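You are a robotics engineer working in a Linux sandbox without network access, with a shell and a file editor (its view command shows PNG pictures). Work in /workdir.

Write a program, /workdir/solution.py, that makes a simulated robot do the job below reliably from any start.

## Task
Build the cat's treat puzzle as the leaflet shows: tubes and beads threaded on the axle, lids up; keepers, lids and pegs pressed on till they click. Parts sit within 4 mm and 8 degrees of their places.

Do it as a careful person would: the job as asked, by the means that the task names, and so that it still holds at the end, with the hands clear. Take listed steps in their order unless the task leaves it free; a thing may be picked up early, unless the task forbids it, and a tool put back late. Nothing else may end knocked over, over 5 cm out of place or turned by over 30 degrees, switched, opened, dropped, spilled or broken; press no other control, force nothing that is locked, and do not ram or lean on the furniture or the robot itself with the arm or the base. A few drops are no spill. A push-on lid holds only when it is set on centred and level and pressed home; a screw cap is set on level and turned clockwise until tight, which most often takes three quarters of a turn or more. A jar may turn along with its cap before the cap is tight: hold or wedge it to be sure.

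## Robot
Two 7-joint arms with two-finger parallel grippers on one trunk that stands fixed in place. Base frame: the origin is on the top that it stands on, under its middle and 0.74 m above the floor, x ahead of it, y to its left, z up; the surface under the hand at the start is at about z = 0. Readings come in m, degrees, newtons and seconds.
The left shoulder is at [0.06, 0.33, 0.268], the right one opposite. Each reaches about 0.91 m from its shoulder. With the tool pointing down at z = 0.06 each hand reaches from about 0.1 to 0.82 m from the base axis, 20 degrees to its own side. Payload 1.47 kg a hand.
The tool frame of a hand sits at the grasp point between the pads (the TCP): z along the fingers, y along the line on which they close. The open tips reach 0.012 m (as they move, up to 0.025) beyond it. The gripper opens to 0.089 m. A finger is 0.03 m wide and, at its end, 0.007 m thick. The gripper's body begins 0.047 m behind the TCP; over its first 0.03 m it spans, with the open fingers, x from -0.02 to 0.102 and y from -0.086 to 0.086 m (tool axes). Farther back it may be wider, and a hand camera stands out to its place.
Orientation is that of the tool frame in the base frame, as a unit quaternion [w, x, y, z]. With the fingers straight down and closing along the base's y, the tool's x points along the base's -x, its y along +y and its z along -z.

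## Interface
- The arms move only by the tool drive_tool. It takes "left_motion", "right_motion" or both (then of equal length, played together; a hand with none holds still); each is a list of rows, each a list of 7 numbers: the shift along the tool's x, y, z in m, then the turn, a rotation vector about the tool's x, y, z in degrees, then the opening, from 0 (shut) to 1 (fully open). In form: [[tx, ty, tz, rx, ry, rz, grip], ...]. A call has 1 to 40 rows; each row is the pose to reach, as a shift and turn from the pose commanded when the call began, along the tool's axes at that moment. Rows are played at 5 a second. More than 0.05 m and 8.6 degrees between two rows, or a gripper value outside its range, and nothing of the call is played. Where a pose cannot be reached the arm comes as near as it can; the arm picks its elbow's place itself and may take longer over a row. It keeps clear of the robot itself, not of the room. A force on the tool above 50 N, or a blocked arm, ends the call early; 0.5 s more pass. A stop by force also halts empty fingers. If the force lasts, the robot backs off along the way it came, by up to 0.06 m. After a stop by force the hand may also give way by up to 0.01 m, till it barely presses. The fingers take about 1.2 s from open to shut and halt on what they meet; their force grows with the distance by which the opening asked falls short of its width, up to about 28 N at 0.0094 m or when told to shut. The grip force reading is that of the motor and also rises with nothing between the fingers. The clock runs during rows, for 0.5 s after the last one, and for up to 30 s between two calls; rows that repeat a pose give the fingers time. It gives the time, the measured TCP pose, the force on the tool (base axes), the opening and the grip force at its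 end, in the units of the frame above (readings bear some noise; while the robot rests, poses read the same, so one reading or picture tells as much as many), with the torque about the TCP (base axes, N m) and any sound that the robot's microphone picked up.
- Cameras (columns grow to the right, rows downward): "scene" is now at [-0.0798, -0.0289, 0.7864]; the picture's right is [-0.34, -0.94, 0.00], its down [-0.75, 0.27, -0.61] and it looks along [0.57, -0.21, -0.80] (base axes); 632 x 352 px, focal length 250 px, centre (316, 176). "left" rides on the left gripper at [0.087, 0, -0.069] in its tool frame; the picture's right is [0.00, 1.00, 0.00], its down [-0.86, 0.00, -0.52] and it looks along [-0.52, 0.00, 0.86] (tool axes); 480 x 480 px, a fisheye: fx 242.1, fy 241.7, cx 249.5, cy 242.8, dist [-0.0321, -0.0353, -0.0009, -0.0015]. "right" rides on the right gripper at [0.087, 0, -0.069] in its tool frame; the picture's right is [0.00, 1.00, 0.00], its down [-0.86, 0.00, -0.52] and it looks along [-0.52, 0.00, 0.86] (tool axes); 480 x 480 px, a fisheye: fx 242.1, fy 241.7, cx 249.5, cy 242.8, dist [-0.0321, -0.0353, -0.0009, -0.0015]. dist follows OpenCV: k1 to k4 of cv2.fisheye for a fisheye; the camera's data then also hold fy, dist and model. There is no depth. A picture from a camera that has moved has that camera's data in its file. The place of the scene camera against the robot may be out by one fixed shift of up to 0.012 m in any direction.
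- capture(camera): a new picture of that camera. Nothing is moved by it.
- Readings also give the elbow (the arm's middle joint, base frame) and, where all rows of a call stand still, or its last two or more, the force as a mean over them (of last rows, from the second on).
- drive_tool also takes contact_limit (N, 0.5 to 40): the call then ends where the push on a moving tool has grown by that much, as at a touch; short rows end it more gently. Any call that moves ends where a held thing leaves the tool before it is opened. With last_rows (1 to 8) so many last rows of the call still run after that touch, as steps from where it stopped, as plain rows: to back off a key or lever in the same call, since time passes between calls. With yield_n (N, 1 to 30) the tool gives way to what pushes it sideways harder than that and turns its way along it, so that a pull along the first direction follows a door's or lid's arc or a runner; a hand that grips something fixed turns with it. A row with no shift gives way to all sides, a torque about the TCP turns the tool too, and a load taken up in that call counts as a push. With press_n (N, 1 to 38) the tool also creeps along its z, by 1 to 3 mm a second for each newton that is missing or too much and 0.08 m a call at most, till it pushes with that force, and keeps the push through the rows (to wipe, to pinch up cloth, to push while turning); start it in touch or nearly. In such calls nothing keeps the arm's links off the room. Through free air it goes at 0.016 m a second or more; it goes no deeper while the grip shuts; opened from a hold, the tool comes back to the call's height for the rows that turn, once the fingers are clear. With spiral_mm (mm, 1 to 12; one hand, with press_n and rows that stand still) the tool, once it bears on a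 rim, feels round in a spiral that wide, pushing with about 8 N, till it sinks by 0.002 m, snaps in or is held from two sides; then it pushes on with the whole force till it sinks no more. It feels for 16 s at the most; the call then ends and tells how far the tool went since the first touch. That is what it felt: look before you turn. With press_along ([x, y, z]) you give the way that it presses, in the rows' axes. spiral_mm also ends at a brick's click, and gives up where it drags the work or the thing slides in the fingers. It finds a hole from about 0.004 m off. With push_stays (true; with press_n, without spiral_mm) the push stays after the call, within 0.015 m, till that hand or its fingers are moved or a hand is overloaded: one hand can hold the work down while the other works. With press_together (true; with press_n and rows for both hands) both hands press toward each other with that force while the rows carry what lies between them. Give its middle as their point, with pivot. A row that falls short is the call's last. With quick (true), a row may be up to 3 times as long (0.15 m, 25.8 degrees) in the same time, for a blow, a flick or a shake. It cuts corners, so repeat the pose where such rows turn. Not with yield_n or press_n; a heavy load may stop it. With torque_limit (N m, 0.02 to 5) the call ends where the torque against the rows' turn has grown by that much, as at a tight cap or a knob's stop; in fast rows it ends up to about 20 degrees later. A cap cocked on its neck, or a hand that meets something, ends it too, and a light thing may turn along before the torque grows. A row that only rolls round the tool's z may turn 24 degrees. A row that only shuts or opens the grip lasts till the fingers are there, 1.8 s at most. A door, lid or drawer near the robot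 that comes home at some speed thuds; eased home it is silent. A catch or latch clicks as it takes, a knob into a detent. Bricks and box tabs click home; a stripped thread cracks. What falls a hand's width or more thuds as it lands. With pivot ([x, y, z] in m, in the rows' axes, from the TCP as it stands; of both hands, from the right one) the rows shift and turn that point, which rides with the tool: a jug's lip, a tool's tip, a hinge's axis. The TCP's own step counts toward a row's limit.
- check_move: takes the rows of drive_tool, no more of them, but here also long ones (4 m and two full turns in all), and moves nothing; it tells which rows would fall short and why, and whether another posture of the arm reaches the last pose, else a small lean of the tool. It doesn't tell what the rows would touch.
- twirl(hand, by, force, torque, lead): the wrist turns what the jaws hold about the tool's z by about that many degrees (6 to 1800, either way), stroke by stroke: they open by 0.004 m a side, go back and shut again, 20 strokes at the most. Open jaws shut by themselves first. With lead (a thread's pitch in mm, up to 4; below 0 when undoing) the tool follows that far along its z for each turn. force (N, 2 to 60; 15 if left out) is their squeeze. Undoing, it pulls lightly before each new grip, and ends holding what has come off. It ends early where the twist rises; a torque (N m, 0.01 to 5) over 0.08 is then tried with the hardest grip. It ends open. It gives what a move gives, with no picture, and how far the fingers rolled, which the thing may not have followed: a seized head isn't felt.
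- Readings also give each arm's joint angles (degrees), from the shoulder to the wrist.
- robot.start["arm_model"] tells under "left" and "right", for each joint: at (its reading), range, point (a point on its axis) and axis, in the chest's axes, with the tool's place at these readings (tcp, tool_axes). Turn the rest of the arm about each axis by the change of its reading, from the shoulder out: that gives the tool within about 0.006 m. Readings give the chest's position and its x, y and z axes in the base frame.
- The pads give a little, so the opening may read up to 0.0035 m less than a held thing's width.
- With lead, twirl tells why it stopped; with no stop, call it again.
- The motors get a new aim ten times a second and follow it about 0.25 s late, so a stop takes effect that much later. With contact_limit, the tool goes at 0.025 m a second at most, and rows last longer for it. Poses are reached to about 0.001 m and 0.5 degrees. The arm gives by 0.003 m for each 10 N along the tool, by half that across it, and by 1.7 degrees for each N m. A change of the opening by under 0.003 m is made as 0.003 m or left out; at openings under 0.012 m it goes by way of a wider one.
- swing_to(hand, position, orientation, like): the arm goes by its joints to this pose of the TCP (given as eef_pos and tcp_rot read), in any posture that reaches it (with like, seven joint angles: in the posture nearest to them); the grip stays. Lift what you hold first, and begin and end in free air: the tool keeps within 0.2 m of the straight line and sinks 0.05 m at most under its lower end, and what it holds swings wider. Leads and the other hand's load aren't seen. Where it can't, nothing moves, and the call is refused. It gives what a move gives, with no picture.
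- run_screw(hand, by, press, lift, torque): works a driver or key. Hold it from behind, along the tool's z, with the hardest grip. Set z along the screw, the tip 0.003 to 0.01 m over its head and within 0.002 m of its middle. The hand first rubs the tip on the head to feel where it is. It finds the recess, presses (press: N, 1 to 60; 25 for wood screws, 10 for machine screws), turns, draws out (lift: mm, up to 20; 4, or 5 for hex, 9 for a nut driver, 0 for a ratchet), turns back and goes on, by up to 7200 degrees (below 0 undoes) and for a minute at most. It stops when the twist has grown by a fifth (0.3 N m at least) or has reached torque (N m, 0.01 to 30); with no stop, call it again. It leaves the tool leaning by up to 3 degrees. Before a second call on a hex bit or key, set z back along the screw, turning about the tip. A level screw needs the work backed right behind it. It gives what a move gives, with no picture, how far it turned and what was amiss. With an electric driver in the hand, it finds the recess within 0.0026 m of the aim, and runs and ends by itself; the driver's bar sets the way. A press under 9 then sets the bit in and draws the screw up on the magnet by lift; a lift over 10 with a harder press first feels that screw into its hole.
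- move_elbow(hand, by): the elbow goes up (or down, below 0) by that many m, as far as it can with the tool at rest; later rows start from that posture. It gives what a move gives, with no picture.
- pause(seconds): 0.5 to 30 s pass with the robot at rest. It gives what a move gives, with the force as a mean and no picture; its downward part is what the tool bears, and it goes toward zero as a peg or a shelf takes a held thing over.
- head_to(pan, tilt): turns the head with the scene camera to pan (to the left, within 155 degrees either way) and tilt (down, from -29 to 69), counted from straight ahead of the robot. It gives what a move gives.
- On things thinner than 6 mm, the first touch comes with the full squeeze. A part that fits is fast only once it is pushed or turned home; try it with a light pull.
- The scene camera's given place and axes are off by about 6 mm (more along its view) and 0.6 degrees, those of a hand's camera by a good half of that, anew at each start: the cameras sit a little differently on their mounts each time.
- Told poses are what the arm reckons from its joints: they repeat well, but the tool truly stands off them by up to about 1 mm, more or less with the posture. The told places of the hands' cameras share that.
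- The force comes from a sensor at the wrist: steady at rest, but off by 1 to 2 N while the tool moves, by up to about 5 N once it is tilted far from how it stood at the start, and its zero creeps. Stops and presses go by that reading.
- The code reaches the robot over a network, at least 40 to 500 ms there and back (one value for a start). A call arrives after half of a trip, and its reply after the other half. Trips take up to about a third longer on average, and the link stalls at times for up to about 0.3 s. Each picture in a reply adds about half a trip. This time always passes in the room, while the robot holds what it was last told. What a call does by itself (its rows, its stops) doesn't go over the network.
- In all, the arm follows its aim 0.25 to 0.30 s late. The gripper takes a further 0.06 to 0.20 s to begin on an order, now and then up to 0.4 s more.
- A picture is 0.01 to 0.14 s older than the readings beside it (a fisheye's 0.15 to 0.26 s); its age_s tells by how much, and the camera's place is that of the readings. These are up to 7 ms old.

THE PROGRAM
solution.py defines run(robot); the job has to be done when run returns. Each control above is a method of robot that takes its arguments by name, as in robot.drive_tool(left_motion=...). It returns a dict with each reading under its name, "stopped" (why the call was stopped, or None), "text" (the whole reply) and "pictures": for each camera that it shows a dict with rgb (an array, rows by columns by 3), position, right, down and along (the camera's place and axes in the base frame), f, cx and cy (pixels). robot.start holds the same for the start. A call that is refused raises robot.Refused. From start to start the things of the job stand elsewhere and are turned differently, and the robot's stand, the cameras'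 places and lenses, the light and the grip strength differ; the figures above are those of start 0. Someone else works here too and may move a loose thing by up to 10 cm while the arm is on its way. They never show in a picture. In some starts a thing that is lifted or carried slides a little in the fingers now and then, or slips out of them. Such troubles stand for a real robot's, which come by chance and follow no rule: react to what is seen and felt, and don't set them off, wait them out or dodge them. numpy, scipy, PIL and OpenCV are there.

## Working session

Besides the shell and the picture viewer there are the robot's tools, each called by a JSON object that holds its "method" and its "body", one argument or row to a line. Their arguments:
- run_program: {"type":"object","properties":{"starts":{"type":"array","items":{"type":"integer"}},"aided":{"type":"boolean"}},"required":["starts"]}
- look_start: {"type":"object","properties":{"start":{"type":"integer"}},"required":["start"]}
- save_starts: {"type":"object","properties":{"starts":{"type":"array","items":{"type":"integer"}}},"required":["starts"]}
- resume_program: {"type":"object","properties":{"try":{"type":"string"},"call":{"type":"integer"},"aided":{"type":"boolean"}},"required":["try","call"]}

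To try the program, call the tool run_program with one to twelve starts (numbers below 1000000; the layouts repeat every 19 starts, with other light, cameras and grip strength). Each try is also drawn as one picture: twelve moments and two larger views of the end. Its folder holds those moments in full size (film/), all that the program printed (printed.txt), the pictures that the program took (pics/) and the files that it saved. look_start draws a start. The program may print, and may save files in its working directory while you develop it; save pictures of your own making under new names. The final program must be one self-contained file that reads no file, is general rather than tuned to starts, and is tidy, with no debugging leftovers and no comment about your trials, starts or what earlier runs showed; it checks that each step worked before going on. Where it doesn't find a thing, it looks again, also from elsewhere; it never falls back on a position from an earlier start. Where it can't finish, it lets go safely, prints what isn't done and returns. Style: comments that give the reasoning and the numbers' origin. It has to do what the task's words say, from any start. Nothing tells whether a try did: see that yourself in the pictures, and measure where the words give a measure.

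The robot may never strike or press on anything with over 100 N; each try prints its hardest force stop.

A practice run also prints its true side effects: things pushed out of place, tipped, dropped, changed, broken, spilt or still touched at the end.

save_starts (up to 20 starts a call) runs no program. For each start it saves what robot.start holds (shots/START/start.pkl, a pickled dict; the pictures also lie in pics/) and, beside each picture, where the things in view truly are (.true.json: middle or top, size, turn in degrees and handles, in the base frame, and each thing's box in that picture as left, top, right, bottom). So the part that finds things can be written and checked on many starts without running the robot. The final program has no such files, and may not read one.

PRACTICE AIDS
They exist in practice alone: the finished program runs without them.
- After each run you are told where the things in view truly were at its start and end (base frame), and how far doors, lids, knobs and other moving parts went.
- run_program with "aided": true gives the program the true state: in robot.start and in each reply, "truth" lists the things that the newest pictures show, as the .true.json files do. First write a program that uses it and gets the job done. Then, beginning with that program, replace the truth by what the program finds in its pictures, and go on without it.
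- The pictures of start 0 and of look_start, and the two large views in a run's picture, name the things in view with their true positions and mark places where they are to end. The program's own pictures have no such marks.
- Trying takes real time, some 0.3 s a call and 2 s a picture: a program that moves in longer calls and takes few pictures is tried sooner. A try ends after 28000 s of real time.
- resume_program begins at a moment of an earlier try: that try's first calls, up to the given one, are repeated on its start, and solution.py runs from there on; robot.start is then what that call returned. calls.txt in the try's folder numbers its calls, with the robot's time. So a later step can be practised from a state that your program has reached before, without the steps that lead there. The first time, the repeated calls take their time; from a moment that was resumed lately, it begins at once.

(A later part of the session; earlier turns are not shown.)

```bash
cd /workdir/dev; cat parts.py
```

```text
# ---------------------------------------------------------------- the kit
# Sizes in mm, as measured on the parts. A part's origin is the middle of its foot, z up; the fingers close along y.

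TOP, MAT, PLATE_TOP = LEVELS = 0.0, 0.008, 0.015
WOOD, TEAL = tint(26, 20, 0.15, 0.3), tint(175, 22, 0.12, 0.28)


class Part:
    """A kind of part in one way of resting. It looks the same when turned by period degrees (0: by any angle).
    The fingers hold it width wide, with the TCP at pinch (or as low as their tips allow) and at one of the pitches.
    It is seen by its patches, or by those in aslant when it leans."""

    def __init__(self, name, solids, patches, width=0, pinch=(0, 0, 0), pitches=(0, -15, -30), period=180):
        self.name, self.solids, self.patches, self.period = name, solids, patches, period
        self.width, self.pinch, self.pitches = width * MM, np.array(pinch) * MM, pitches
        self.skin = thinned(np.vstack([solid.skin for solid in solids]), 0.004)
        self.height = max(solid.corners[:, 2].max() for solid in solids)
        self.kind, self.attitudes, self.aslant = self, [self], patches
        self.righted = self.tip = None

    def turned(self, R):
        """The part turned by R, and its old frame in the new one."""
        corners = np.vstack([solid.corners for solid in self.solids]) @ R.T
        tip = Pose(-corners.min(0) - np.ptp(corners, axis=0) * (0.5, 0.5, 0), R)
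        return [solid.moved(tip) for solid in self.solids], tip

    def tipped(self, width, yaw=0, by=90, patches=None, period=360, **grip):
        """The part fallen over: turned by yaw, then tipped towards x. Tipping it back about y rights it."""
        solids, tip = self.turned(turn(Y, by) @ turn(Z, yaw))
        part = Part(self.name, solids, patches or [Patch(solids, self.patches[0].colour)], width, period=period, **grip)
        part.kind, part.righted, part.tip = self.kind, self, tip
        self.kind.attitudes.append(part)
        return part

    def find(self, views, around, radius, count, leaning):
        """Parts that rest this way at about the height of around, level or perhaps leaning on something,
        in pictures from two sides: their poses and matches."""
        shapes = [standing(around[2] * Z, yaw) for yaw in range(0, self.period or 1, 15)]
        spin, found = 20 if self.period else 0, []

        def level(pose, z):
            return refine(self.patches, views, standing([*pose.p[:2], z], pose.yaw), (3, 3, 0, 0, 0, spin), reaches=(4, 2))
        for guess in search(self.patches[0], views, around, radius, shapes, count) + [Pose(around)]:
            pose, match = likeliest(refine(self.patches, views, standing(guess.p, guess.yaw + by), (4, 4, 5, 0, 0, spin))
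                                    for by in range(0, self.period or 1, 20))
            fits = [level(pose, self.ground(views, pose))]
            if leaning and match > 0.25 and fits[0][1] < 0.85:
                middle = Pose(pose * self.patches[0].middle)
                leans = [np.eye(3)] + [turn(turn(Z, way) @ X, 25) for way in range(0, 360, 60)]
                pose, match = likeliest(refine(self.aslant, views, middle * Pose(R=lean) * middle.inverse() * pose,
                                               (4, 4, 6, 12, 12, spin), reaches=(7, 4, 3, 2)) for lean in leans)
                pose = pose.shifted(max(TOP - (pose * self.skin)[:, 2].min(), 0) * Z)
                # Three more unknowns fit anything somewhat better, so that has to be by a good margin.
                fits += [(pose, match - 0.1), level(pose, min(LEVELS, key=lambda z: abs(z - pose.p[2])))]
            found.append(likeliest(fits))
        return found

    def ground(self, views, pose):
        """The height of what lies under it, told by the colour 5 mm around it."""
        a = np.radians(np.arange(0, 360, 10))
        ring = np.c_[np.cos(a), np.sin(a), 0 * a]
        ring *= (self.skin.max(0) + 0.005) / abs(ring).max(1)[:, None]
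        colours = []
        for view in views:
            hidden = [solid.blocks(pose.inverse() * view.eye.p, ring) for solid in self.solids]
            colours += list(view.sample(view.project(standing([*pose.p[:2], MAT], pose.yaw) * ring))[~np.any(hidden, 0)])
        colours = np.array(colours or [(0, 0, 0)], np.float32)
        return TOP if WOOD(colours).mean() > 0.7 else PLATE_TOP if TEAL(colours).mean() > 0.5 else MAT

    def ledges(self, views, pose):
        """Points on the mats within 7 cm of it: what no view shows as wood, where it isn't in the way itself."""
        line = np.arange(-0.07, 0.071, 0.004)
        places = np.stack(np.broadcast_arrays(pose.p[0] + line[:, None], pose.p[1] + line, MAT), -1)
        back, wood, seen = pose.inverse(), False, False
        for view in views:
            hidden = [solid.blocks(back * view.eye.p, back * places.reshape(-1, 3)) for solid in self.solids]
            free = cv2.dilate(np.any(hidden, 0).reshape(places.shape[:2]).astype(np.uint8), np.ones((3, 3))) == 0
            wood, seen = wood | free & (WOOD(view.sample(view.project(places))) > 0.3), seen | free
        return list(places[cv2.morphologyEx((seen & ~wood).astype(np.uint8), cv2.MORPH_OPEN, np.ones((3, 3))) > 0])

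    def check(self, view, pose):
        """A resting part's pose and match in a picture from close by. The hand looks along a tube's hubs,
        which then don't stand out from it, so nothing tells how that is turned."""
        spin = 4 if self.period and self not in TUBES else 0
        return refine(self.patches, [view], pose, (4, 4, 0, 0, 0, spin), reaches=(9, 4, 2))

    def clear_of_floor(self, hold):
        """A pose of the hand in the part's frame, raised until the fingertips are 1.5 mm above the floor."""
        return hold.shifted(max(0, 0.0015 - (hold * fingertips(self.width))[:, 2].min()) * Z)

    def hold(self, yaw, pitch):
        return self.clear_of_floor(tool(turn(Z, yaw if self.period < 360 else 0) @ self.pinch, yaw, pitch))

    def turning_holds(self):
        """Holds for righting it. Near the top the hand can lean by 30 degrees to the camera's side and by 70 to the
        other; so it takes the part leaning one way and sets it down leaning the other."""
        holds = [self.tip * self.clear_of_floor(self.tip.inverse() * self.hold(0, pitch)) for pitch in (30, 20)]
        return [standing((0, 0, 0), yaw) * hold for hold in holds for yaw in range(0, 360, self.period or 30)]


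class Makeshift(Part):
    """A part just as it lies, for fingers that close on it across yaw."""

    def __init__(self, part, pose, yaw):
        solids, tip = part.turned(turn(Z, -yaw) @ pose.R)
        patches = [Patch([solid.moved(tip) for solid in patch.solids], patch.colour) for patch in part.aslant]
        super().__init__(part.name, solids, patches, period=360)
        self.kind, self.pose = part.kind, pose * tip.inverse()
        self.width = 2 * max(solid.corners[:, 1].max() for solid in solids)

    def rated_holds(self):
        """Holds in which both pads reach 3 mm past its widest spots, and those lie about opposite each other.
        Each comes with a cost: for that skew, and for being shallow, off its middle or leaning."""
        points = np.vstack([solid.skin for solid in self.solids])
        spots = [points[side * points[:, 1] > self.width / 2 - 0.0006] for side in (-1, 1)]
        tips, deepest = fingertips(self.width), max(0.0015, self.height - 0.04)
        for yaw, pitch, aside, raised in product((0, 180), (0, -20, 20, -40), (0, -6, 6, -11, 11), (0, 4, 8, 12, 18)):
            ends = tool((0, 0, 0), yaw, pitch) * tips
            hold = tool((aside * MM - ends[:, 0].mean(), 0, deepest + raised * MM - ends[:, 2].min()), yaw, pitch)
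            a, b = (q[(abs(q[:, 0]) < 0.012) & (q[:, 2] < tips[0, 2] - 0.003), ::2] for q in map(hold.inverse().__mul__, spots))
            skew = cKDTree(a).query(b)[0].min() / self.width if len(a) and len(b) else np.inf
            if skew < 0.4:
                yield 100 * skew + raised + abs(aside) + abs(pitch) / 4, hold


class Rod(Part):
    """The axle, its line at height line above its origin. Steel mirrors the wood, so only its highlight stands out:
    7 mm wide, 2.5 mm above its line, 2 mm short of its ends. The patch is that at the tip."""

    def __init__(self, line, **grip):
        tip = Patch([lathe([(80, 3.4), (115.5, 3.4)], 0, (0, 0, line + 2.5))], greyness,
                    covers=[lathe([(70, 7), (92, 7)], 0, (0, 0, line))])
        super().__init__("axle", [lathe([(-117.5, 5), (117.5, 5)], 0, (0, 0, line))], [tip], width=10, **grip)
        self.line = line * MM * Z

    def find(self, views, around, radius, count, leaning):
        pose, _ = trace(views, self.line + (*around[:2], MAT), radius, np.arange(-90, 90, 2.0), 0.003)
        pose.p[2] = self.ground(views, pose.shifted(-self.line)) + self.line[2]
        pose, match = trace(views, pose.p, 0.015, pose.yaw + np.arange(-2, 2.1, 0.4), 0.001)
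        return [(pose.shifted(-self.line), match)]

    def check(self, view, pose):
        pose, match = trace([view], pose.p + self.line, 0.03, pose.yaw + np.arange(-2, 2.1, 0.25), 0.0007)
        return pose.shifted(-self.line), match


def disc(axis, at, radius):
    return lathe([(0, radius), (0.1, radius)], axis, at)


def plain(name, solids, colour, **grip):
    return Part(name, solids, [Patch(solids, colour)], **grip)


def tube(x=0):
    """x runs along the hubs."""
    return [lathe([(0, 18.5), (3, 19.7), (88, 19.8)], at=(x, 0, 0)), lathe([(x - 28, 8.8), (x + 28, 8.8)], 0, HUB / MM)]


class Train(Part):
    """The axle with its tubes and beads pushed together, as one part. Its origin is the green tube's."""

    def __init__(self):
        tubes = {part: tube(75 * place) for part, place in TUBES.items()}
        solids = sum(tubes.values(), [lathe([(-117.5, 5), (117.5, 5)], 0, HUB / MM)])
        solids += [lathe([(x - 9.5, 9.2), (x + 9.5, 9.2)], 0, HUB / MM) for x in (-37.5, 37.5)]
        patches = [Patch(own, part.patches[0].colour, covers=[solid for solid in solids[1:] if solid not in own])
                   for part, own in tubes.items()]
        super().__init__("threaded axle", solids, patches, width=40, pinch=(0, 0, 60), pitches=(0,), period=360)

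    def find(self, views, around, radius, count, leaning):
        """Tube by tube, since the outer ones may have been dragged apart."""
        green = likeliest(GREEN.find(views, around, radius, count, False))
        orange, purple = (likeliest(part.find(views, green[0].p, 0.13, count, False)) for part in (ORANGE, PURPLE))
        x, y, _ = purple[0].p - orange[0].p
        return [(standing(green[0].p, np.degrees(np.arctan2(y, x))), (green[1] + orange[1] + purple[1]) / 3)]


HUB = np.array([0, 0, 64.4]) * MM
# Places on the base (mm), by the leaflet. The base's x runs along the axle, from the orange tube to the purple one.
SOCKET, AXLE_HEIGHT, TUBE_PITCH = np.array([115.5, 50, 15]) * MM, 0.125, 0.076
STUDS = np.array([(-120, -68, 15), (-72, -36, 15), (-24, -68, 15), (24, -36, 15)]) * MM
RING = np.array([100, -52, 15]) * MM
SOCKETS = [box((x - 12, x + 12), (26, 74), (15, 41)) for x in (-115.5, 115.5)]
KNOBS = [lathe([(0, 4), (9, 4)], at=stud / MM) for stud in STUDS]
KNOBS += [box((23, 27), (-3, 3), (0, 7)).moved(standing(RING, yaw)) for yaw in range(0, 360, 15)]
# The plate's sides fade into their shadow, so only its top face is traced.
BASE = Part("base", [slab(120, 70, [(0, 30), (15, 30)])] + SOCKETS + KNOBS,
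            [Patch([slab(120, 70, [(13.6, 30), (15, 28.6)])], tealness, covers=SOCKETS)])
POST = box((-20, 20), (-8, 8), (0, 128))
UPRIGHT = Part("upright", [POST], [Patch([POST], whiteness, lit=8)], width=16, pinch=(0, 0, 100))
KEEPER = plain("keeper", [box((-11.3, 11.3), (-23.3, 23.3), (0, 14.5))], blueness, width=47)
LID = Part("lid", [lathe([(0, 23), (13, 23)])],
           [Patch([lathe([(11.8, 23), (13, 23)])], whiteness),
            Patch([disc(2, (x, 0, 13), 4.6) for x in (-8.7, 8.7)], darkness)], width=46)
PEG = plain("peg", [lathe([(0, 9.85), (12, 10.45), (30, 9.5), (44, 6.4)])], tint(49, 13, 0.42, 0.58), width=21, period=0)
BEAD = plain("bead", [lathe([(0, 9.2), (19, 9.2)])], tint(1, 12, 0.28, 0.44),
             width=18.4, pinch=(-7, 0, 0), pitches=(-45,), period=0)
CUP = plain("cup", [lathe([(0, 21.2), (6, 21.2)]), lathe([(6, 21.2), (34.5, 28)])], pinkness,
            width=55.5, pinch=(0, 0, 31), period=0)
ORANGE, GREEN, PURPLE = (plain(name + " tube", tube(), colour, width=40, pinch=(0, 0, 60)) for name, colour in
                         (("orange", orangeness), ("green", tint(95, 28, 0.28, 0.44)), ("purple", purpleness)))
TUBES = {GREEN: 0, ORANGE: -1, PURPLE: 1}
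TRAIN = Train()
AXLE = Rod(15, pinch=(-114, 0, 15), pitches=(-30,))
STRAY_AXLE = Rod(5)
STRAY_AXLE.kind = AXLE
AXLE.attitudes.append(STRAY_AXLE)
# What stays on the mats: the uprights' holders and the axle's cradles.
STANDS = {UPRIGHT: [box((-24, 24), (-12, 12), (0, 15))], AXLE: [box((x - 5, x + 5), (-9, 9), (0, 18)) for x in (-70, 70)]}

# The ways in which a part may come to rest when it is dropped.
for _tube in TUBES:
    _tube.tipped(56, yaw=90, pinch=(20.4, 0, 20))
PEG.tipped(21)
CUP.tipped(55.5, by=79, pinch=(14, 0, 27)).tipped(55.5, by=101, period=0)
LID.tipped(46).tipped(46, period=180, patches=[
    LID.patches[0], Patch([disc(2, (x, 0, 6), 4.6) for x in (-8.7, 8.7)], darkness)])
for _lid in LID.attitudes:
    _lid.aslant = [Patch(_lid.solids, whiteness)] + _lid.patches[1:]
KEEPER.tipped(22.6, yaw=90)
UPRIGHT.tipped(16, pinch=(36, 0, 20))
# On their heads, these two have the outline that they have on their feet; only a look at their tops tells.
UPENDED = {KEEPER: KEEPER.tipped(47).tipped(47, period=180),
           UPRIGHT: UPRIGHT.tipped(40, yaw=90, pinch=(36, 0, 0)).tipped(40, period=180, pinch=(0, 0, 100))}
for _part in UPENDED:
    _part.attitudes.remove(UPENDED[_part])
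# A bead on its side is threaded as it lies.
LYING_BEAD = BEAD.tipped(18.4, period=180, pinch=(-7, 0, 0))
LYING_BEAD.righted = None

# A frame at the axle's free end, x pointing back along it.
AXLE_TIP = Pose(AXLE.line + 0.1175 * X, turn(Z, 180))
# What is threaded: a frame in the middle of the bore, x along it, and the bore's length.
BORES = {**{part: (Pose(HUB), 0.056) for part in TUBES},
         BEAD: (Pose(0.0095 * Z, turn(Z, 180) @ turn(Y, 90)), 0.019), LYING_BEAD: (Pose(0.0092 * Z), 0.019)}
```

```bash
cd /workdir/dev; cat motion.py; cat dbg.py
```

```text
# ---------------------------------------------------------------- the hands

FULL_OPENING = 0.0887
DOWN = np.diag([1.0, -1.0, -1.0])
# The hand camera's place and line of sight in the tool's frame; pitched by OVERHEAD it looks straight down.
CAMERA, SIGHT, OVERHEAD = np.array([0.087, 0, -0.069]), unit(np.array([-0.52, 0, 0.855])), -31


class Mishap(Exception):
    """Something went wrong that another attempt may put right."""


def tool(p, yaw, pitch=0.0):
    """A hand pointing down, its camera side towards yaw; pitch leans the fingers away from the camera."""
    return Pose(p, turn(Z, yaw) @ turn(Y, pitch) @ DOWN)


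def sighting(at, distance, R):
    """The hand, turned by R, with at in the middle of its camera's picture."""
    return Pose(at - R @ (SIGHT * distance + CAMERA), R)


def looking(at, distance, yaw, pitch=OVERHEAD):
    return sighting(at, distance, tool(at, yaw, pitch).R)


def heading(pose):
    """The yaw of tool(), read from the line on which the fingers close."""
    return np.degrees(np.arctan2(pose.R[0, 1], -pose.R[1, 1]))


def fingertips(opening):
    """The fingers' four end corners. They swing on links 55 mm long: 12 mm beyond the TCP when open, 24 when shut."""
    reach = np.sqrt(0.055 ** 2 - (opening / 2 - 0.0089) ** 2) - 0.030
    return np.array([(x, y * opening / 2, reach) for x in (-0.015, 0.015) for y in (-1, 1)])


def hand_shape(opening):
    """Body, fingers and knuckles in the tool's frame, a little larger than they look from the camera."""
    inner, end = opening / 2 / MM + 1.2, fingertips(opening)[0, 2] / MM
    solids = [box((-25, 35), (-70, 70), (-75, -49))]
    for side in (-1, 1):
        solids.append(Solid([(x, side * (inner + y), end + z) for x in (-17, 17)
                             for y, z in ((0, 1), (7, 1), (12, -20), (15, -45), (0, -60))]))
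        solids.append(Solid([(x, side * y, z) for x in (-19, 19)
                             for y, z in ((inner, end - 36), (inner + 18, end - 36), (inner + 42, -50), (5, -55))]))
    return solids


OPEN_FINGERS = Patch([box((-13.6, 15.3), (side * 44.35, side * 52), (-26, 10)) for side in (-1, 1)], darkness, lit=-10)
CAMERA_AND_WRIST = [box((35, 102), (-30, 30), (-110, -47)), box((-30, 35), (-55, 55), (-110, -75)),
                    lathe([(-240, 48), (-110, 48)])]


class Hand:
    def __init__(self, robot, side, rest):
        self.robot, self.side, self.rest = robot, side, rest
        self.model = robot.start["arm_model"][side]
        self.chest = np.array(robot.start["chest position"])
        self.shoulder = self.chest + self.model["point"][1]
        self.mount, self.balance = np.zeros(6), colour_balance(robot.start["pictures"][side]["rgb"])
        self.load, self.in_hand, self.held_width, self.clicked = None, None, 0, False
        self.read(robot.start)
        self.opening = min(self.width, FULL_OPENING)
        self.aim = self.pose

    def read(self, reply):
        w, *xyz = reply[self.side + "_tcp_rot"]
        self.pose = Pose(reply[self.side + "_eef_pos"], Rotation.from_quat([*xyz, w]).as_matrix())
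        self.force = np.array(reply[self.side + "_wrist_force"])
        self.width = reply[self.side + "_gripper_width"]
        self.elbow = np.array(reply[self.side + "_elbow"])
        # Passing over the shoulder can leave its first and third joints half a turn round, near the first one's stop.
        self.twisted = abs(reply[self.side + "_joint angles"][2]) > 80
        self.reply = reply
        self.clicked |= reply.get("heard") == "snap"
        if self.load:
            self.load.pose = self.pose * self.in_hand
            # The pads give by up to 3.5 mm, so only fingers that have closed further have lost the part.
            if self.width < self.held_width - 0.0055 or "left the tool" in (reply["stopped"] or ""):
                lost, self.load = self.load, None
                lost.known = False
                raise Mishap(f"the {lost.part.name} slipped out of the fingers")
        return reply

    def shape(self, opening=None):
        return hand_shape(opening or max(self.width, self.opening)) + CAMERA_AND_WRIST

    def overlap(self):
        """How far the load's top stands above the fingertips, and so how far it could slide without dropping."""
        return self.load.skin[:, 2].max() - (self.pose * fingertips(self.width))[:, 2].min()

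    def calm(self):
        """The arm creeps on after a move, and a picture is up to 0.26 s older than the place it is given."""
        self.read(self.robot.pause(seconds=0.7))

    def picture(self):
        view = View(self.robot.capture(camera=self.side)["pictures"][self.side], self.pose, self.mount, self.balance)
        view.screens.append((hand_shape(self.width), self.pose, [OPEN_FINGERS]))
        return view

    def kinematics(self, joints):
        """The tool's pose, and each joint's point and axis, at these joint angles."""
        chain, points, axes = Pose(self.chest), [], []
        for point, axis, by in zip(self.model["point"], self.model["axis"], joints - self.model["at"]):
            points.append(chain * point)
            axes.append(chain.R @ axis)
            spin = turn(unit(np.array(axis)), by)
            chain = chain * Pose(point - spin @ point, spin)
        hand = Pose(self.model["tcp"], nearest_rotation(np.array(self.model["tool_axes"]).T))
        return chain * hand, np.array(points), np.array(axes)

    def elbow_up(self, goal):
        """Joint angles for goal with the elbow high (third joint straight), and how far they miss it."""
        joints = np.array([0.0, 10, 0, 90, 0, 80, 0])
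        low, high = np.array(self.model["range"]).T
        moving = [0, 1, 3, 4, 5, 6]
        for _ in range(60):
            pose, points, axes = self.kinematics(joints)
            miss = np.r_[goal.p - pose.p, 0.3 * Rotation.from_matrix(goal.R @ pose.R.T).as_rotvec()]
            if np.linalg.norm(miss) < 1e-4:
                break
            rates = np.r_[np.cross(axes, pose.p - points).T, 0.3 * axes.T][:, moving]
            step = np.linalg.solve(rates.T @ rates + 2e-4 * np.eye(6), rates.T @ miss)
            joints[moving] += np.degrees(step) * min(1, 0.3 / abs(step).max())
            joints[:6] = np.clip(joints, low, high)[:6]
        return joints, np.linalg.norm(miss)

    def reaches(self, goal, roll=160):
        """With 15 mm to spare, and short of the ends of the elbow's and the wrist's ranges.
        Stretched any further, the upper arm would come down on the easel."""
        joints, miss = self.elbow_up(goal.shifted(0.015 * unit((goal.p - self.shoulder) * (1, 1, 0))))
        return miss < 5e-4 and 45 < joints[3] < 170 and abs(joints[6]) < roll

    def at_ease(self, goal):
        """In reach and with the wrist bent: to get past a straight wrist, the arm swings its elbow far down."""
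        return self.reaches(goal) and self.elbow_up(goal)[0][5] > 10

    def wrist_room(self, goal, points):
        """The sixth joint's housing stands off the tool's axis: about 190 mm long and 100 thick."""
        _, joints, axes = self.kinematics(self.elbow_up(goal)[0])
        return min(np.linalg.norm(points - joints[5] - along * axes[5], axis=1).min() for along in (-0.045, 0, 0.045)) - 0.05

    def nearest(self, pose):
        """pose, drawn towards the middle of the arm's range until it is in reach."""
        for _ in range(20):
            if self.reaches(pose, roll=np.inf):
                break
            pose = pose.shifted(0.02 * unit((self.shoulder + 0.4 * X - pose.p) * (1, 1, 0)))
        return pose

    def roll(self, pose):
        """The heading, counted from the direction in which the arm reaches out."""
        x, y, _ = pose.p - self.shoulder
        return wrap(heading(pose) - np.degrees(np.arctan2(y, x)))

    def bearing(self, pose):
        """The heading, counted so that it never jumps within the wrist's range."""
        x, y, _ = pose.p - self.shoulder
        return np.degrees(np.arctan2(y, x)) + self.roll(pose)

    def path(self, start, goal, step):
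        """Poses on a straight line. The hand turns about the vertical, which keeps a load upright. Where its pitch
        changes anyway, it rolls about itself instead, which keeps the wrist from swinging out of reach."""
        by = self.bearing(goal) - self.bearing(start)
        lean = Rotation.from_matrix(goal.R @ start.R.T @ turn(Z, -by)).as_rotvec(degrees=True)
        if np.linalg.norm(lean) < 10:
            def turned(k):
                return turn(Z, by * (k - 1)) @ turn(lean, k) @ turn(Z, by) @ start.R
        else:
            lean = Rotation.from_matrix(goal.R @ turn(Z, by) @ start.R.T).as_rotvec(degrees=True)

            def turned(k):
                return turn(lean, k) @ start.R @ turn(Z, -by * k)
        swept = Rotation.from_matrix([turned(k + 0.01) @ turned(k).T for k in (0, 0.5, 1)]).magnitude().max() / 0.01
        count = int(max(1, np.ceil(np.linalg.norm(goal.p - start.p) / step), np.ceil(np.degrees(swept) / 8)))
        return [Pose(start.p + (goal.p - start.p) * k, turned(k)) for k in np.arange(1, count + 1) / count]

    def drive(self, poses, **options):
        rows = [self.aim.inverse() * pose for pose in poses]
        rows = [[*row.p, *Rotation.from_matrix(row.R).as_rotvec(degrees=True), self.opening / FULL_OPENING] for row in rows]
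        self.aim = poses[-1]
        return self.read(self.robot.drive_tool(**{self.side + "_motion": np.array(rows).tolist()}, **options))

    def follow(self, stations, step=None, **feeling):
        """Through free air; returns whether the hand got to the last of the stations.
        The elbow sinks as the hand turns, so it is brought up again after every 70 degrees."""
        step = step or (0.03 if self.load else 0.045)
        poses = [self.pose]
        for station in stations:
            poses += self.path(poses[-1], station, step)
        turned = np.cumsum(Rotation.from_matrix([a.R.T @ b.R for a, b in zip(poses, poses[1:])]).magnitude())
        stages = np.degrees(turned) // 70 + np.arange(len(turned)) // 40
        self.aim = self.pose
        for stage in np.unique(stages):
            if stage:
                self.raise_elbow()
            if self.drive(list(compress(poses[1:], stages == stage)), **feeling)["stopped"]:
                self.raise_elbow()
                if feeling:
                    return False
                raise Mishap(f"the {self.side} arm was stopped on its way")
        return self.is_at(stations[-1], 0.006)

    def is_at(self, goal, within):
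        """A turn counts by how far it moves the wrist, 0.12 m away."""
        miss = self.pose.inverse() * goal
        return max(np.linalg.norm(miss.p), 0.12 * Rotation.from_matrix(miss.R).magnitude()) < within

    def move(self, *goals, step=None):
        """Each goal is held for a row, so that no corner is cut."""
        if not self.follow([goal for goal in goals for _ in range(2)], step):
            raise Mishap(f"the {self.side} arm fell short")

    def touch(self, goal, step=0.003):
        """Slowly towards goal. Returns how far short of it the hand met something."""
        self.aim = self.pose
        way = unit(goal.p - self.pose.p)
        self.drive(self.path(self.pose, goal, max(step, np.linalg.norm(goal.p - self.pose.p) / 38)) + [goal], contact_limit=4)
        self.aim = self.pose
        return (goal.p - self.pose.p) @ way

    def steer(self, aim):
        """A step in touch with something, where the arm stays behind its aim. The last rows give a mean force."""
        self.drive(self.path(self.aim, aim, 0.004) + [aim] * 2)

    def grip(self, opening):
        self.opening = opening
        self.drive([self.aim] * 2)

    def swing(self, goal):
        x, y, z, w = Rotation.from_matrix(goal.R).as_quat()
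        self.read(self.robot.swing_to(hand=self.side, position=goal.p.tolist(), orientation=[w, x, y, z],
                                      like=self.elbow_up(goal)[0].tolist()))
        self.aim = self.pose

    def straighten(self):
        """Back to the posture with the elbow high. The hand strays on the way, so this is done well above everything."""
        x, y, z = self.pose.p
        high = self.nearest(Pose((max(x, 0.48), y, 0.33), self.pose.R))
        self.follow([self.pose.shifted(max(0.3 - z, 0) * Z), high])
        self.swing(high)

    def raise_elbow(self):
        """Left to itself the elbow sinks sideways, which makes the arm soft and brings it near the easel."""
        sunk = self.kinematics(self.elbow_up(self.pose)[0])[1][3, 2] - self.elbow[2]
        if sunk > 0.02:
            self.read(self.robot.move_elbow(hand=self.side, by=float(sunk)))


import pickle, sys as _sys, traceback as _tb, base64 as _b64, builtins as _bi
np.set_printoptions(precision=1,suppress=True,linewidth=250)
_log=open('log.txt','w',buffering=1); _S={'calls':0,'pics':0,'t':0,'truth':None,'att':0,'job':None}; _known={}
def log(*a): _bi.print(f"{_S['t']:6.0f} c{_S['calls']}",*a,file=_log)
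def print(*a): log('!!',*a); _bi.print(f"{_S['t']:.0f}",*a)
def _who(k=2): return '<'.join(f.name for f in _tb.extract_stack()[::-1] if f.name[0] not in '_<' and f.name not in('attempt','build','run','look','log') and f.filename==_who.__code__.co_filename)[:60]
def _watch(truth):
    if truth: _S['truth']=truth
    for t in truth or []:
        c=np.r_[t['centre'],t.get('tilt',0)/1000]; K=_known.setdefault(t['name'],[])
        if not any(np.linalg.norm(c-k)<0.0025 for k in K):
            if _S['pics']>14: log(f"      truth {t['name']} {t['centre']} yaw {t['yaw']} tilt {t.get('tilt')}")
            K.append(c)
class _Robot:
    def __init__(s,r): s.r=r; s.start=dict(r.start); s.Refused=r.Refused
    def __getattr__(s,n):
        def _call(**k):
            rep=getattr(s.r,n)(**k); _S['calls']+=1; _S['t']=rep.get('time',_S['t'])
            if n in('move_elbow','swing_to'): log('  ',n,k.get('hand'),k.get('by'),np.round(rep[k['hand']+'_joint angles']))
            if rep.get('stopped') or rep.get('heard'): log('   STOP' if rep.get('stopped') else '   HEARD',(rep.get('stopped') or '')[:70],rep.get('heard'),_who(),*([np.round(rep['right_joint angles']),np.round(rep['left_joint angles'])] if 'blocked' in (rep.get('stopped') or '') else []))
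            return rep
        return _call
def _picture(h):
    r=h.robot.capture(camera=h.side); pic=r['pictures'][h.side]; _S['pics']+=1; j=_S['job']; label=_who()
    pickle.dump({'pic':pic,'truth':r.get('truth'),'side':h.side,'mount':h.mount.copy(),'balance':h.balance,'label':label,'state':{'p':h.pose.p,'R':h.pose.R,'w':h.width},
       'things':[(_nm(t.part),t.pose.p,t.pose.R,t.known) for t in [j.base]+j.kit]},open(f"v{_S['pics']:03d}.pkl",'wb'))
    log(f"  pic {_S['pics']} {h.side[0]} {label}"); _watch(r.get('truth'))
    v=View(pic,h.pose,h.mount,h.balance); v.screens.append((hand_shape(h.width),h.pose,[OPEN_FINGERS])); return v
Hand.picture=_picture
_KEY={'threaded axle':'green treat tube','upright':'upright','keeper':'axle keeper','lid':'tube lid','peg':'maze peg','bead':'spacer bead','cup':'paw cup','axle':'axle','base':'cat puzzle base','green tube':'green treat tube','orange tube':'orange treat tube','purple tube':'purple treat tube'}
def _err(part,pose):
    T=[t for t in _S['truth'] or [] if t['name']==_KEY[part.name]]
    if not T: return ''
    c=pose*(part.line if part.kind is AXLE else (0,0,part.height/2)); t=min(T,key=lambda t:np.linalg.norm(t['centre']-c))
    return (f"true z {t['foot_top_z']} " if part is AXLE else '')+(f"tilt {t.get('tilt')} " if t.get('tilt',0)>3 else '')+'vs truth '+str(np.r_[(c-t['centre'])*1000,wrap(pose.yaw-t['yaw']+(90 if part is UPRIGHT else 0),180) if part.period else 0])
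_PARTS=[p for k in[BASE,UPRIGHT,KEEPER,LID,PEG,BEAD,CUP,ORANGE,GREEN,PURPLE,AXLE,TRAIN] for p in k.attitudes[:3]+([UPENDED[k]] if k is KEEPER else k.attitudes[3:])]+[UPENDED[UPRIGHT]]
def _nm(p): return p.name+('' if p is p.kind else '#'+str(p.kind.attitudes.index(p) if p in p.kind.attitudes else 9 if p in UPENDED.values() else 'M'))
_refine=refine
def refine(patches,views,pose,*a,**k):
    q,m=_refine(patches,views,pose,*a,**k); f=_sys._getframe(1).f_code.co_name
    if f not in('find','level','<listcomp>','<genexpr>','check_load','calibrate'):
        part=[p for p in _PARTS if patches[0] in p.patches]
        if part:
            part=part[0]; log('    fit',f,_nm(part),'d',(q.p-pose.p)*1000,Rotation.from_matrix(q.R@pose.R.T).as_rotvec(degrees=True),f'm {m:.2f}',_err(part,q),*(['tip',(q*AXLE_TIP).p*1000] if part is AXLE else []))
    return q,m
def _wrap(cls,name,after):
    f=getattr(cls,name)
    def _g(s,*a,**k):
        r=f(s,*a,**k); after(s,r,*a); return r
    _g.__name__=name; setattr(cls,name,_g)
_wrap(Rod,'check',lambda s,r,*a:log('    rod',f'm {r[1]:.2f}',_err(AXLE,r[0])))
_wrap(Hand,'steer',lambda s,r,*a:log('     steer',s.pose.p*1000,'lag',(s.aim.p-s.pose.p)*1000,'F',s.force,'M',np.array(s.reply[s.side+'_moment'])*10,*(['FL',np.array(s.reply['left_wrist_force'])] if _S['job'].left.load else [])))
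_wrap(Hand,'touch',lambda s,r,*a:log(f'    touch {_who()[:22]} short {r*1000:.1f}',s.pose.p*1000,'F',s.force))
_wrap(Hand,'grip',lambda s,r,*a:log(f'    grip {a[0]:.3f} w {s.width}','F',s.force,'J',np.round(s.reply[s.side+'_joint angles']).astype(int)))
_wrap(Job,'calibrate',lambda s,r,h:log(' CAL',h.side,h.mount*1000,_err(BASE,s.base.pose)))
_wrap(Job,'lay_out_bench',lambda s,r:log(' BENCH',s.bench.p*1000,s.easel))
_wrap(Job,'pocket_side',lambda s,r,t:log(' pocket',r,t.pose.yaw))
def _load(s,h,v):
    before=h.load.pose; _check_load(s,h,v); q,m=_refine(h.load.part.patches,[v],h.load.pose,(0.5,1.5,4,0,1,0),standing(h.pose.p,heading(h.pose)))
    log('    load',_nm(h.load.part),'slid',(h.load.pose.p-before.p)*1000,'refit',(q.p-h.load.pose.p)*1000,f'm {m:.2f}',_err(h.load.part,h.load.pose))
_check_load=Job.check_load; Job.check_load=_load
def _found(s,r,views,around,radius,count,strayed):
    r=sorted(r,key=lambda f:-f[1]); (_S['att']>4 or not r or r[0][1]<0.8) and log('    find',_nm(s),*[f'{m:.2f} t{p.tilt:.0f} z{p.p[2]*1000:.0f} {_err(s,p).replace('vs truth ','') or p.p*1000}' for p,m in r[:3] if m>0.4])
_wrap(Part,'find',_found); _wrap(Rod,'find',_found)
def _state(j):
    P=lambda p:p and (p.p.tolist(),p.R.tolist())
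    return {'att':_S['att'],'balance':[h.balance.tolist() for h in(j.left,j.right)],'things':[(P(t.pose),t.known,P(t.seat),P(t.home),P(t.taken_from),_PARTS.index(t.part if t.part in _PARTS else t.part.kind)) for t in [j.base]+j.kit],'spots':[p.tolist() for p in j.spots],'threaded':[j.kit.index(t) for t in j.threaded],'places':[float(j.tube_places.get(p,0)) for p in TUBES],'bench':P(j.bench),'easel':[float(e) for e in j.easel],
      'hands':[(h.mount.tolist(),h.load and j.kit.index(h.load),P(h.in_hand),float(h.opening),h.load is not None) for h in(j.left,j.right)],'start':{k:j.left.robot.start[k] for k in('arm_model','chest position')}}
def _restore(j,d):
    P=lambda p:p and Pose(*p)
    for t,(p,k,s,h,f,i) in zip([j.base]+j.kit,d['things']): t.pose,t.known,t.seat,t.home,t.taken_from,t.part=P(p),k,P(s),P(h),P(f),_PARTS[i]
    j.spots=[np.array(p) for p in d['spots']]
    j.threaded=[j.kit[i] for i in d['threaded']]; j.tube_places=dict(zip(TUBES,d.get('places',[]))); j.bench=P(d['bench']); j.easel=d['easel'] if type(d['easel']) is list else (0.342,d['easel'])
    for h,(m,l,ih,o,has) in zip((j.left,j.right),d['hands']): h.mount[:]=m; h.load=j.kit[l] if has else None; h.in_hand=P(ih); h.opening=o; h.held_width=h.width
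    j.left.balance,j.right.balance=np.array(d.get('balance',np.ones((2,3))))
_attempt=Job.attempt
def _att(j,step,*a):
    _S['att']+=1
    if RESUME and _S['att']<RESUME['att']: return True
    if RESUME and _S['att']==RESUME['att']: _restore(j,RESUME)
    if _S['att']==HOOK_AT: hook(j)
    if _S['att']==STOP_AT: return False
    log('STEP',_S['att'],step.__name__,*[getattr(x,'name',getattr(x,'side','')) for x in a]); pickle.dump(_state(j),open(f"ck{_S['att']:02d}_c{_S['calls']}.pkl",'wb'))
    return _attempt(j,step,*a)
Job.attempt=_att
_init=Job.__init__; _swing=Hand.swing
def _jinit(j,robot): _S['job']=j; _init(j,robot)
Job.__init__=_jinit
_run=run
def run(robot):
    r=_Robot(robot)
    if RESUME: r.start.update(RESUME['start'],pictures={k:{'rgb':np.ones((480,480,3))} for k in('left','right')}); _S['pics']=300
    try: _run(r)
    except Exception: print(_tb.format_exc()[-900:])
    print('end',_S['calls'],'calls',_S['pics'],'pics')
_pick=Job.pick
def _lpick(j,hand,thing,holds):
    room,hold,op=j.grasp(hand,thing,holds); q=thing.pose*hold
    log('   pick',hand.side,_nm(thing.part),f'w {thing.part.width*1000:.0f} room {room*1000:.1f} heading {heading(q):.0f} lean {180-q.tilt:.0f} tips z {(q*fingertips(thing.part.width))[:,2].min()*1000:.1f} snags {len(thing.snags)}',(q.p-thing.pose.p)*1000)
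    return _pick(j,hand,thing,holds)
Job.pick=_lpick
RESUME=None; HOOK_AT=STOP_AT=0
_wrap(Job,'identify',lambda s,r,t,*a:_S['att']>4 and log('   identified',t.known and _nm(t.part),t.pose.p*1000,round(t.pose.yaw),'tilt',round(t.pose.tilt)))
_wrap(Job,'free_spot',lambda s,r,h,*a:log('   spot',h.side,_nm(h.load.part),r.p*1000,round(r.yaw),'heading',round(heading(s.holding(h,r))),'for',*[u.side for u,_ in a]))
```

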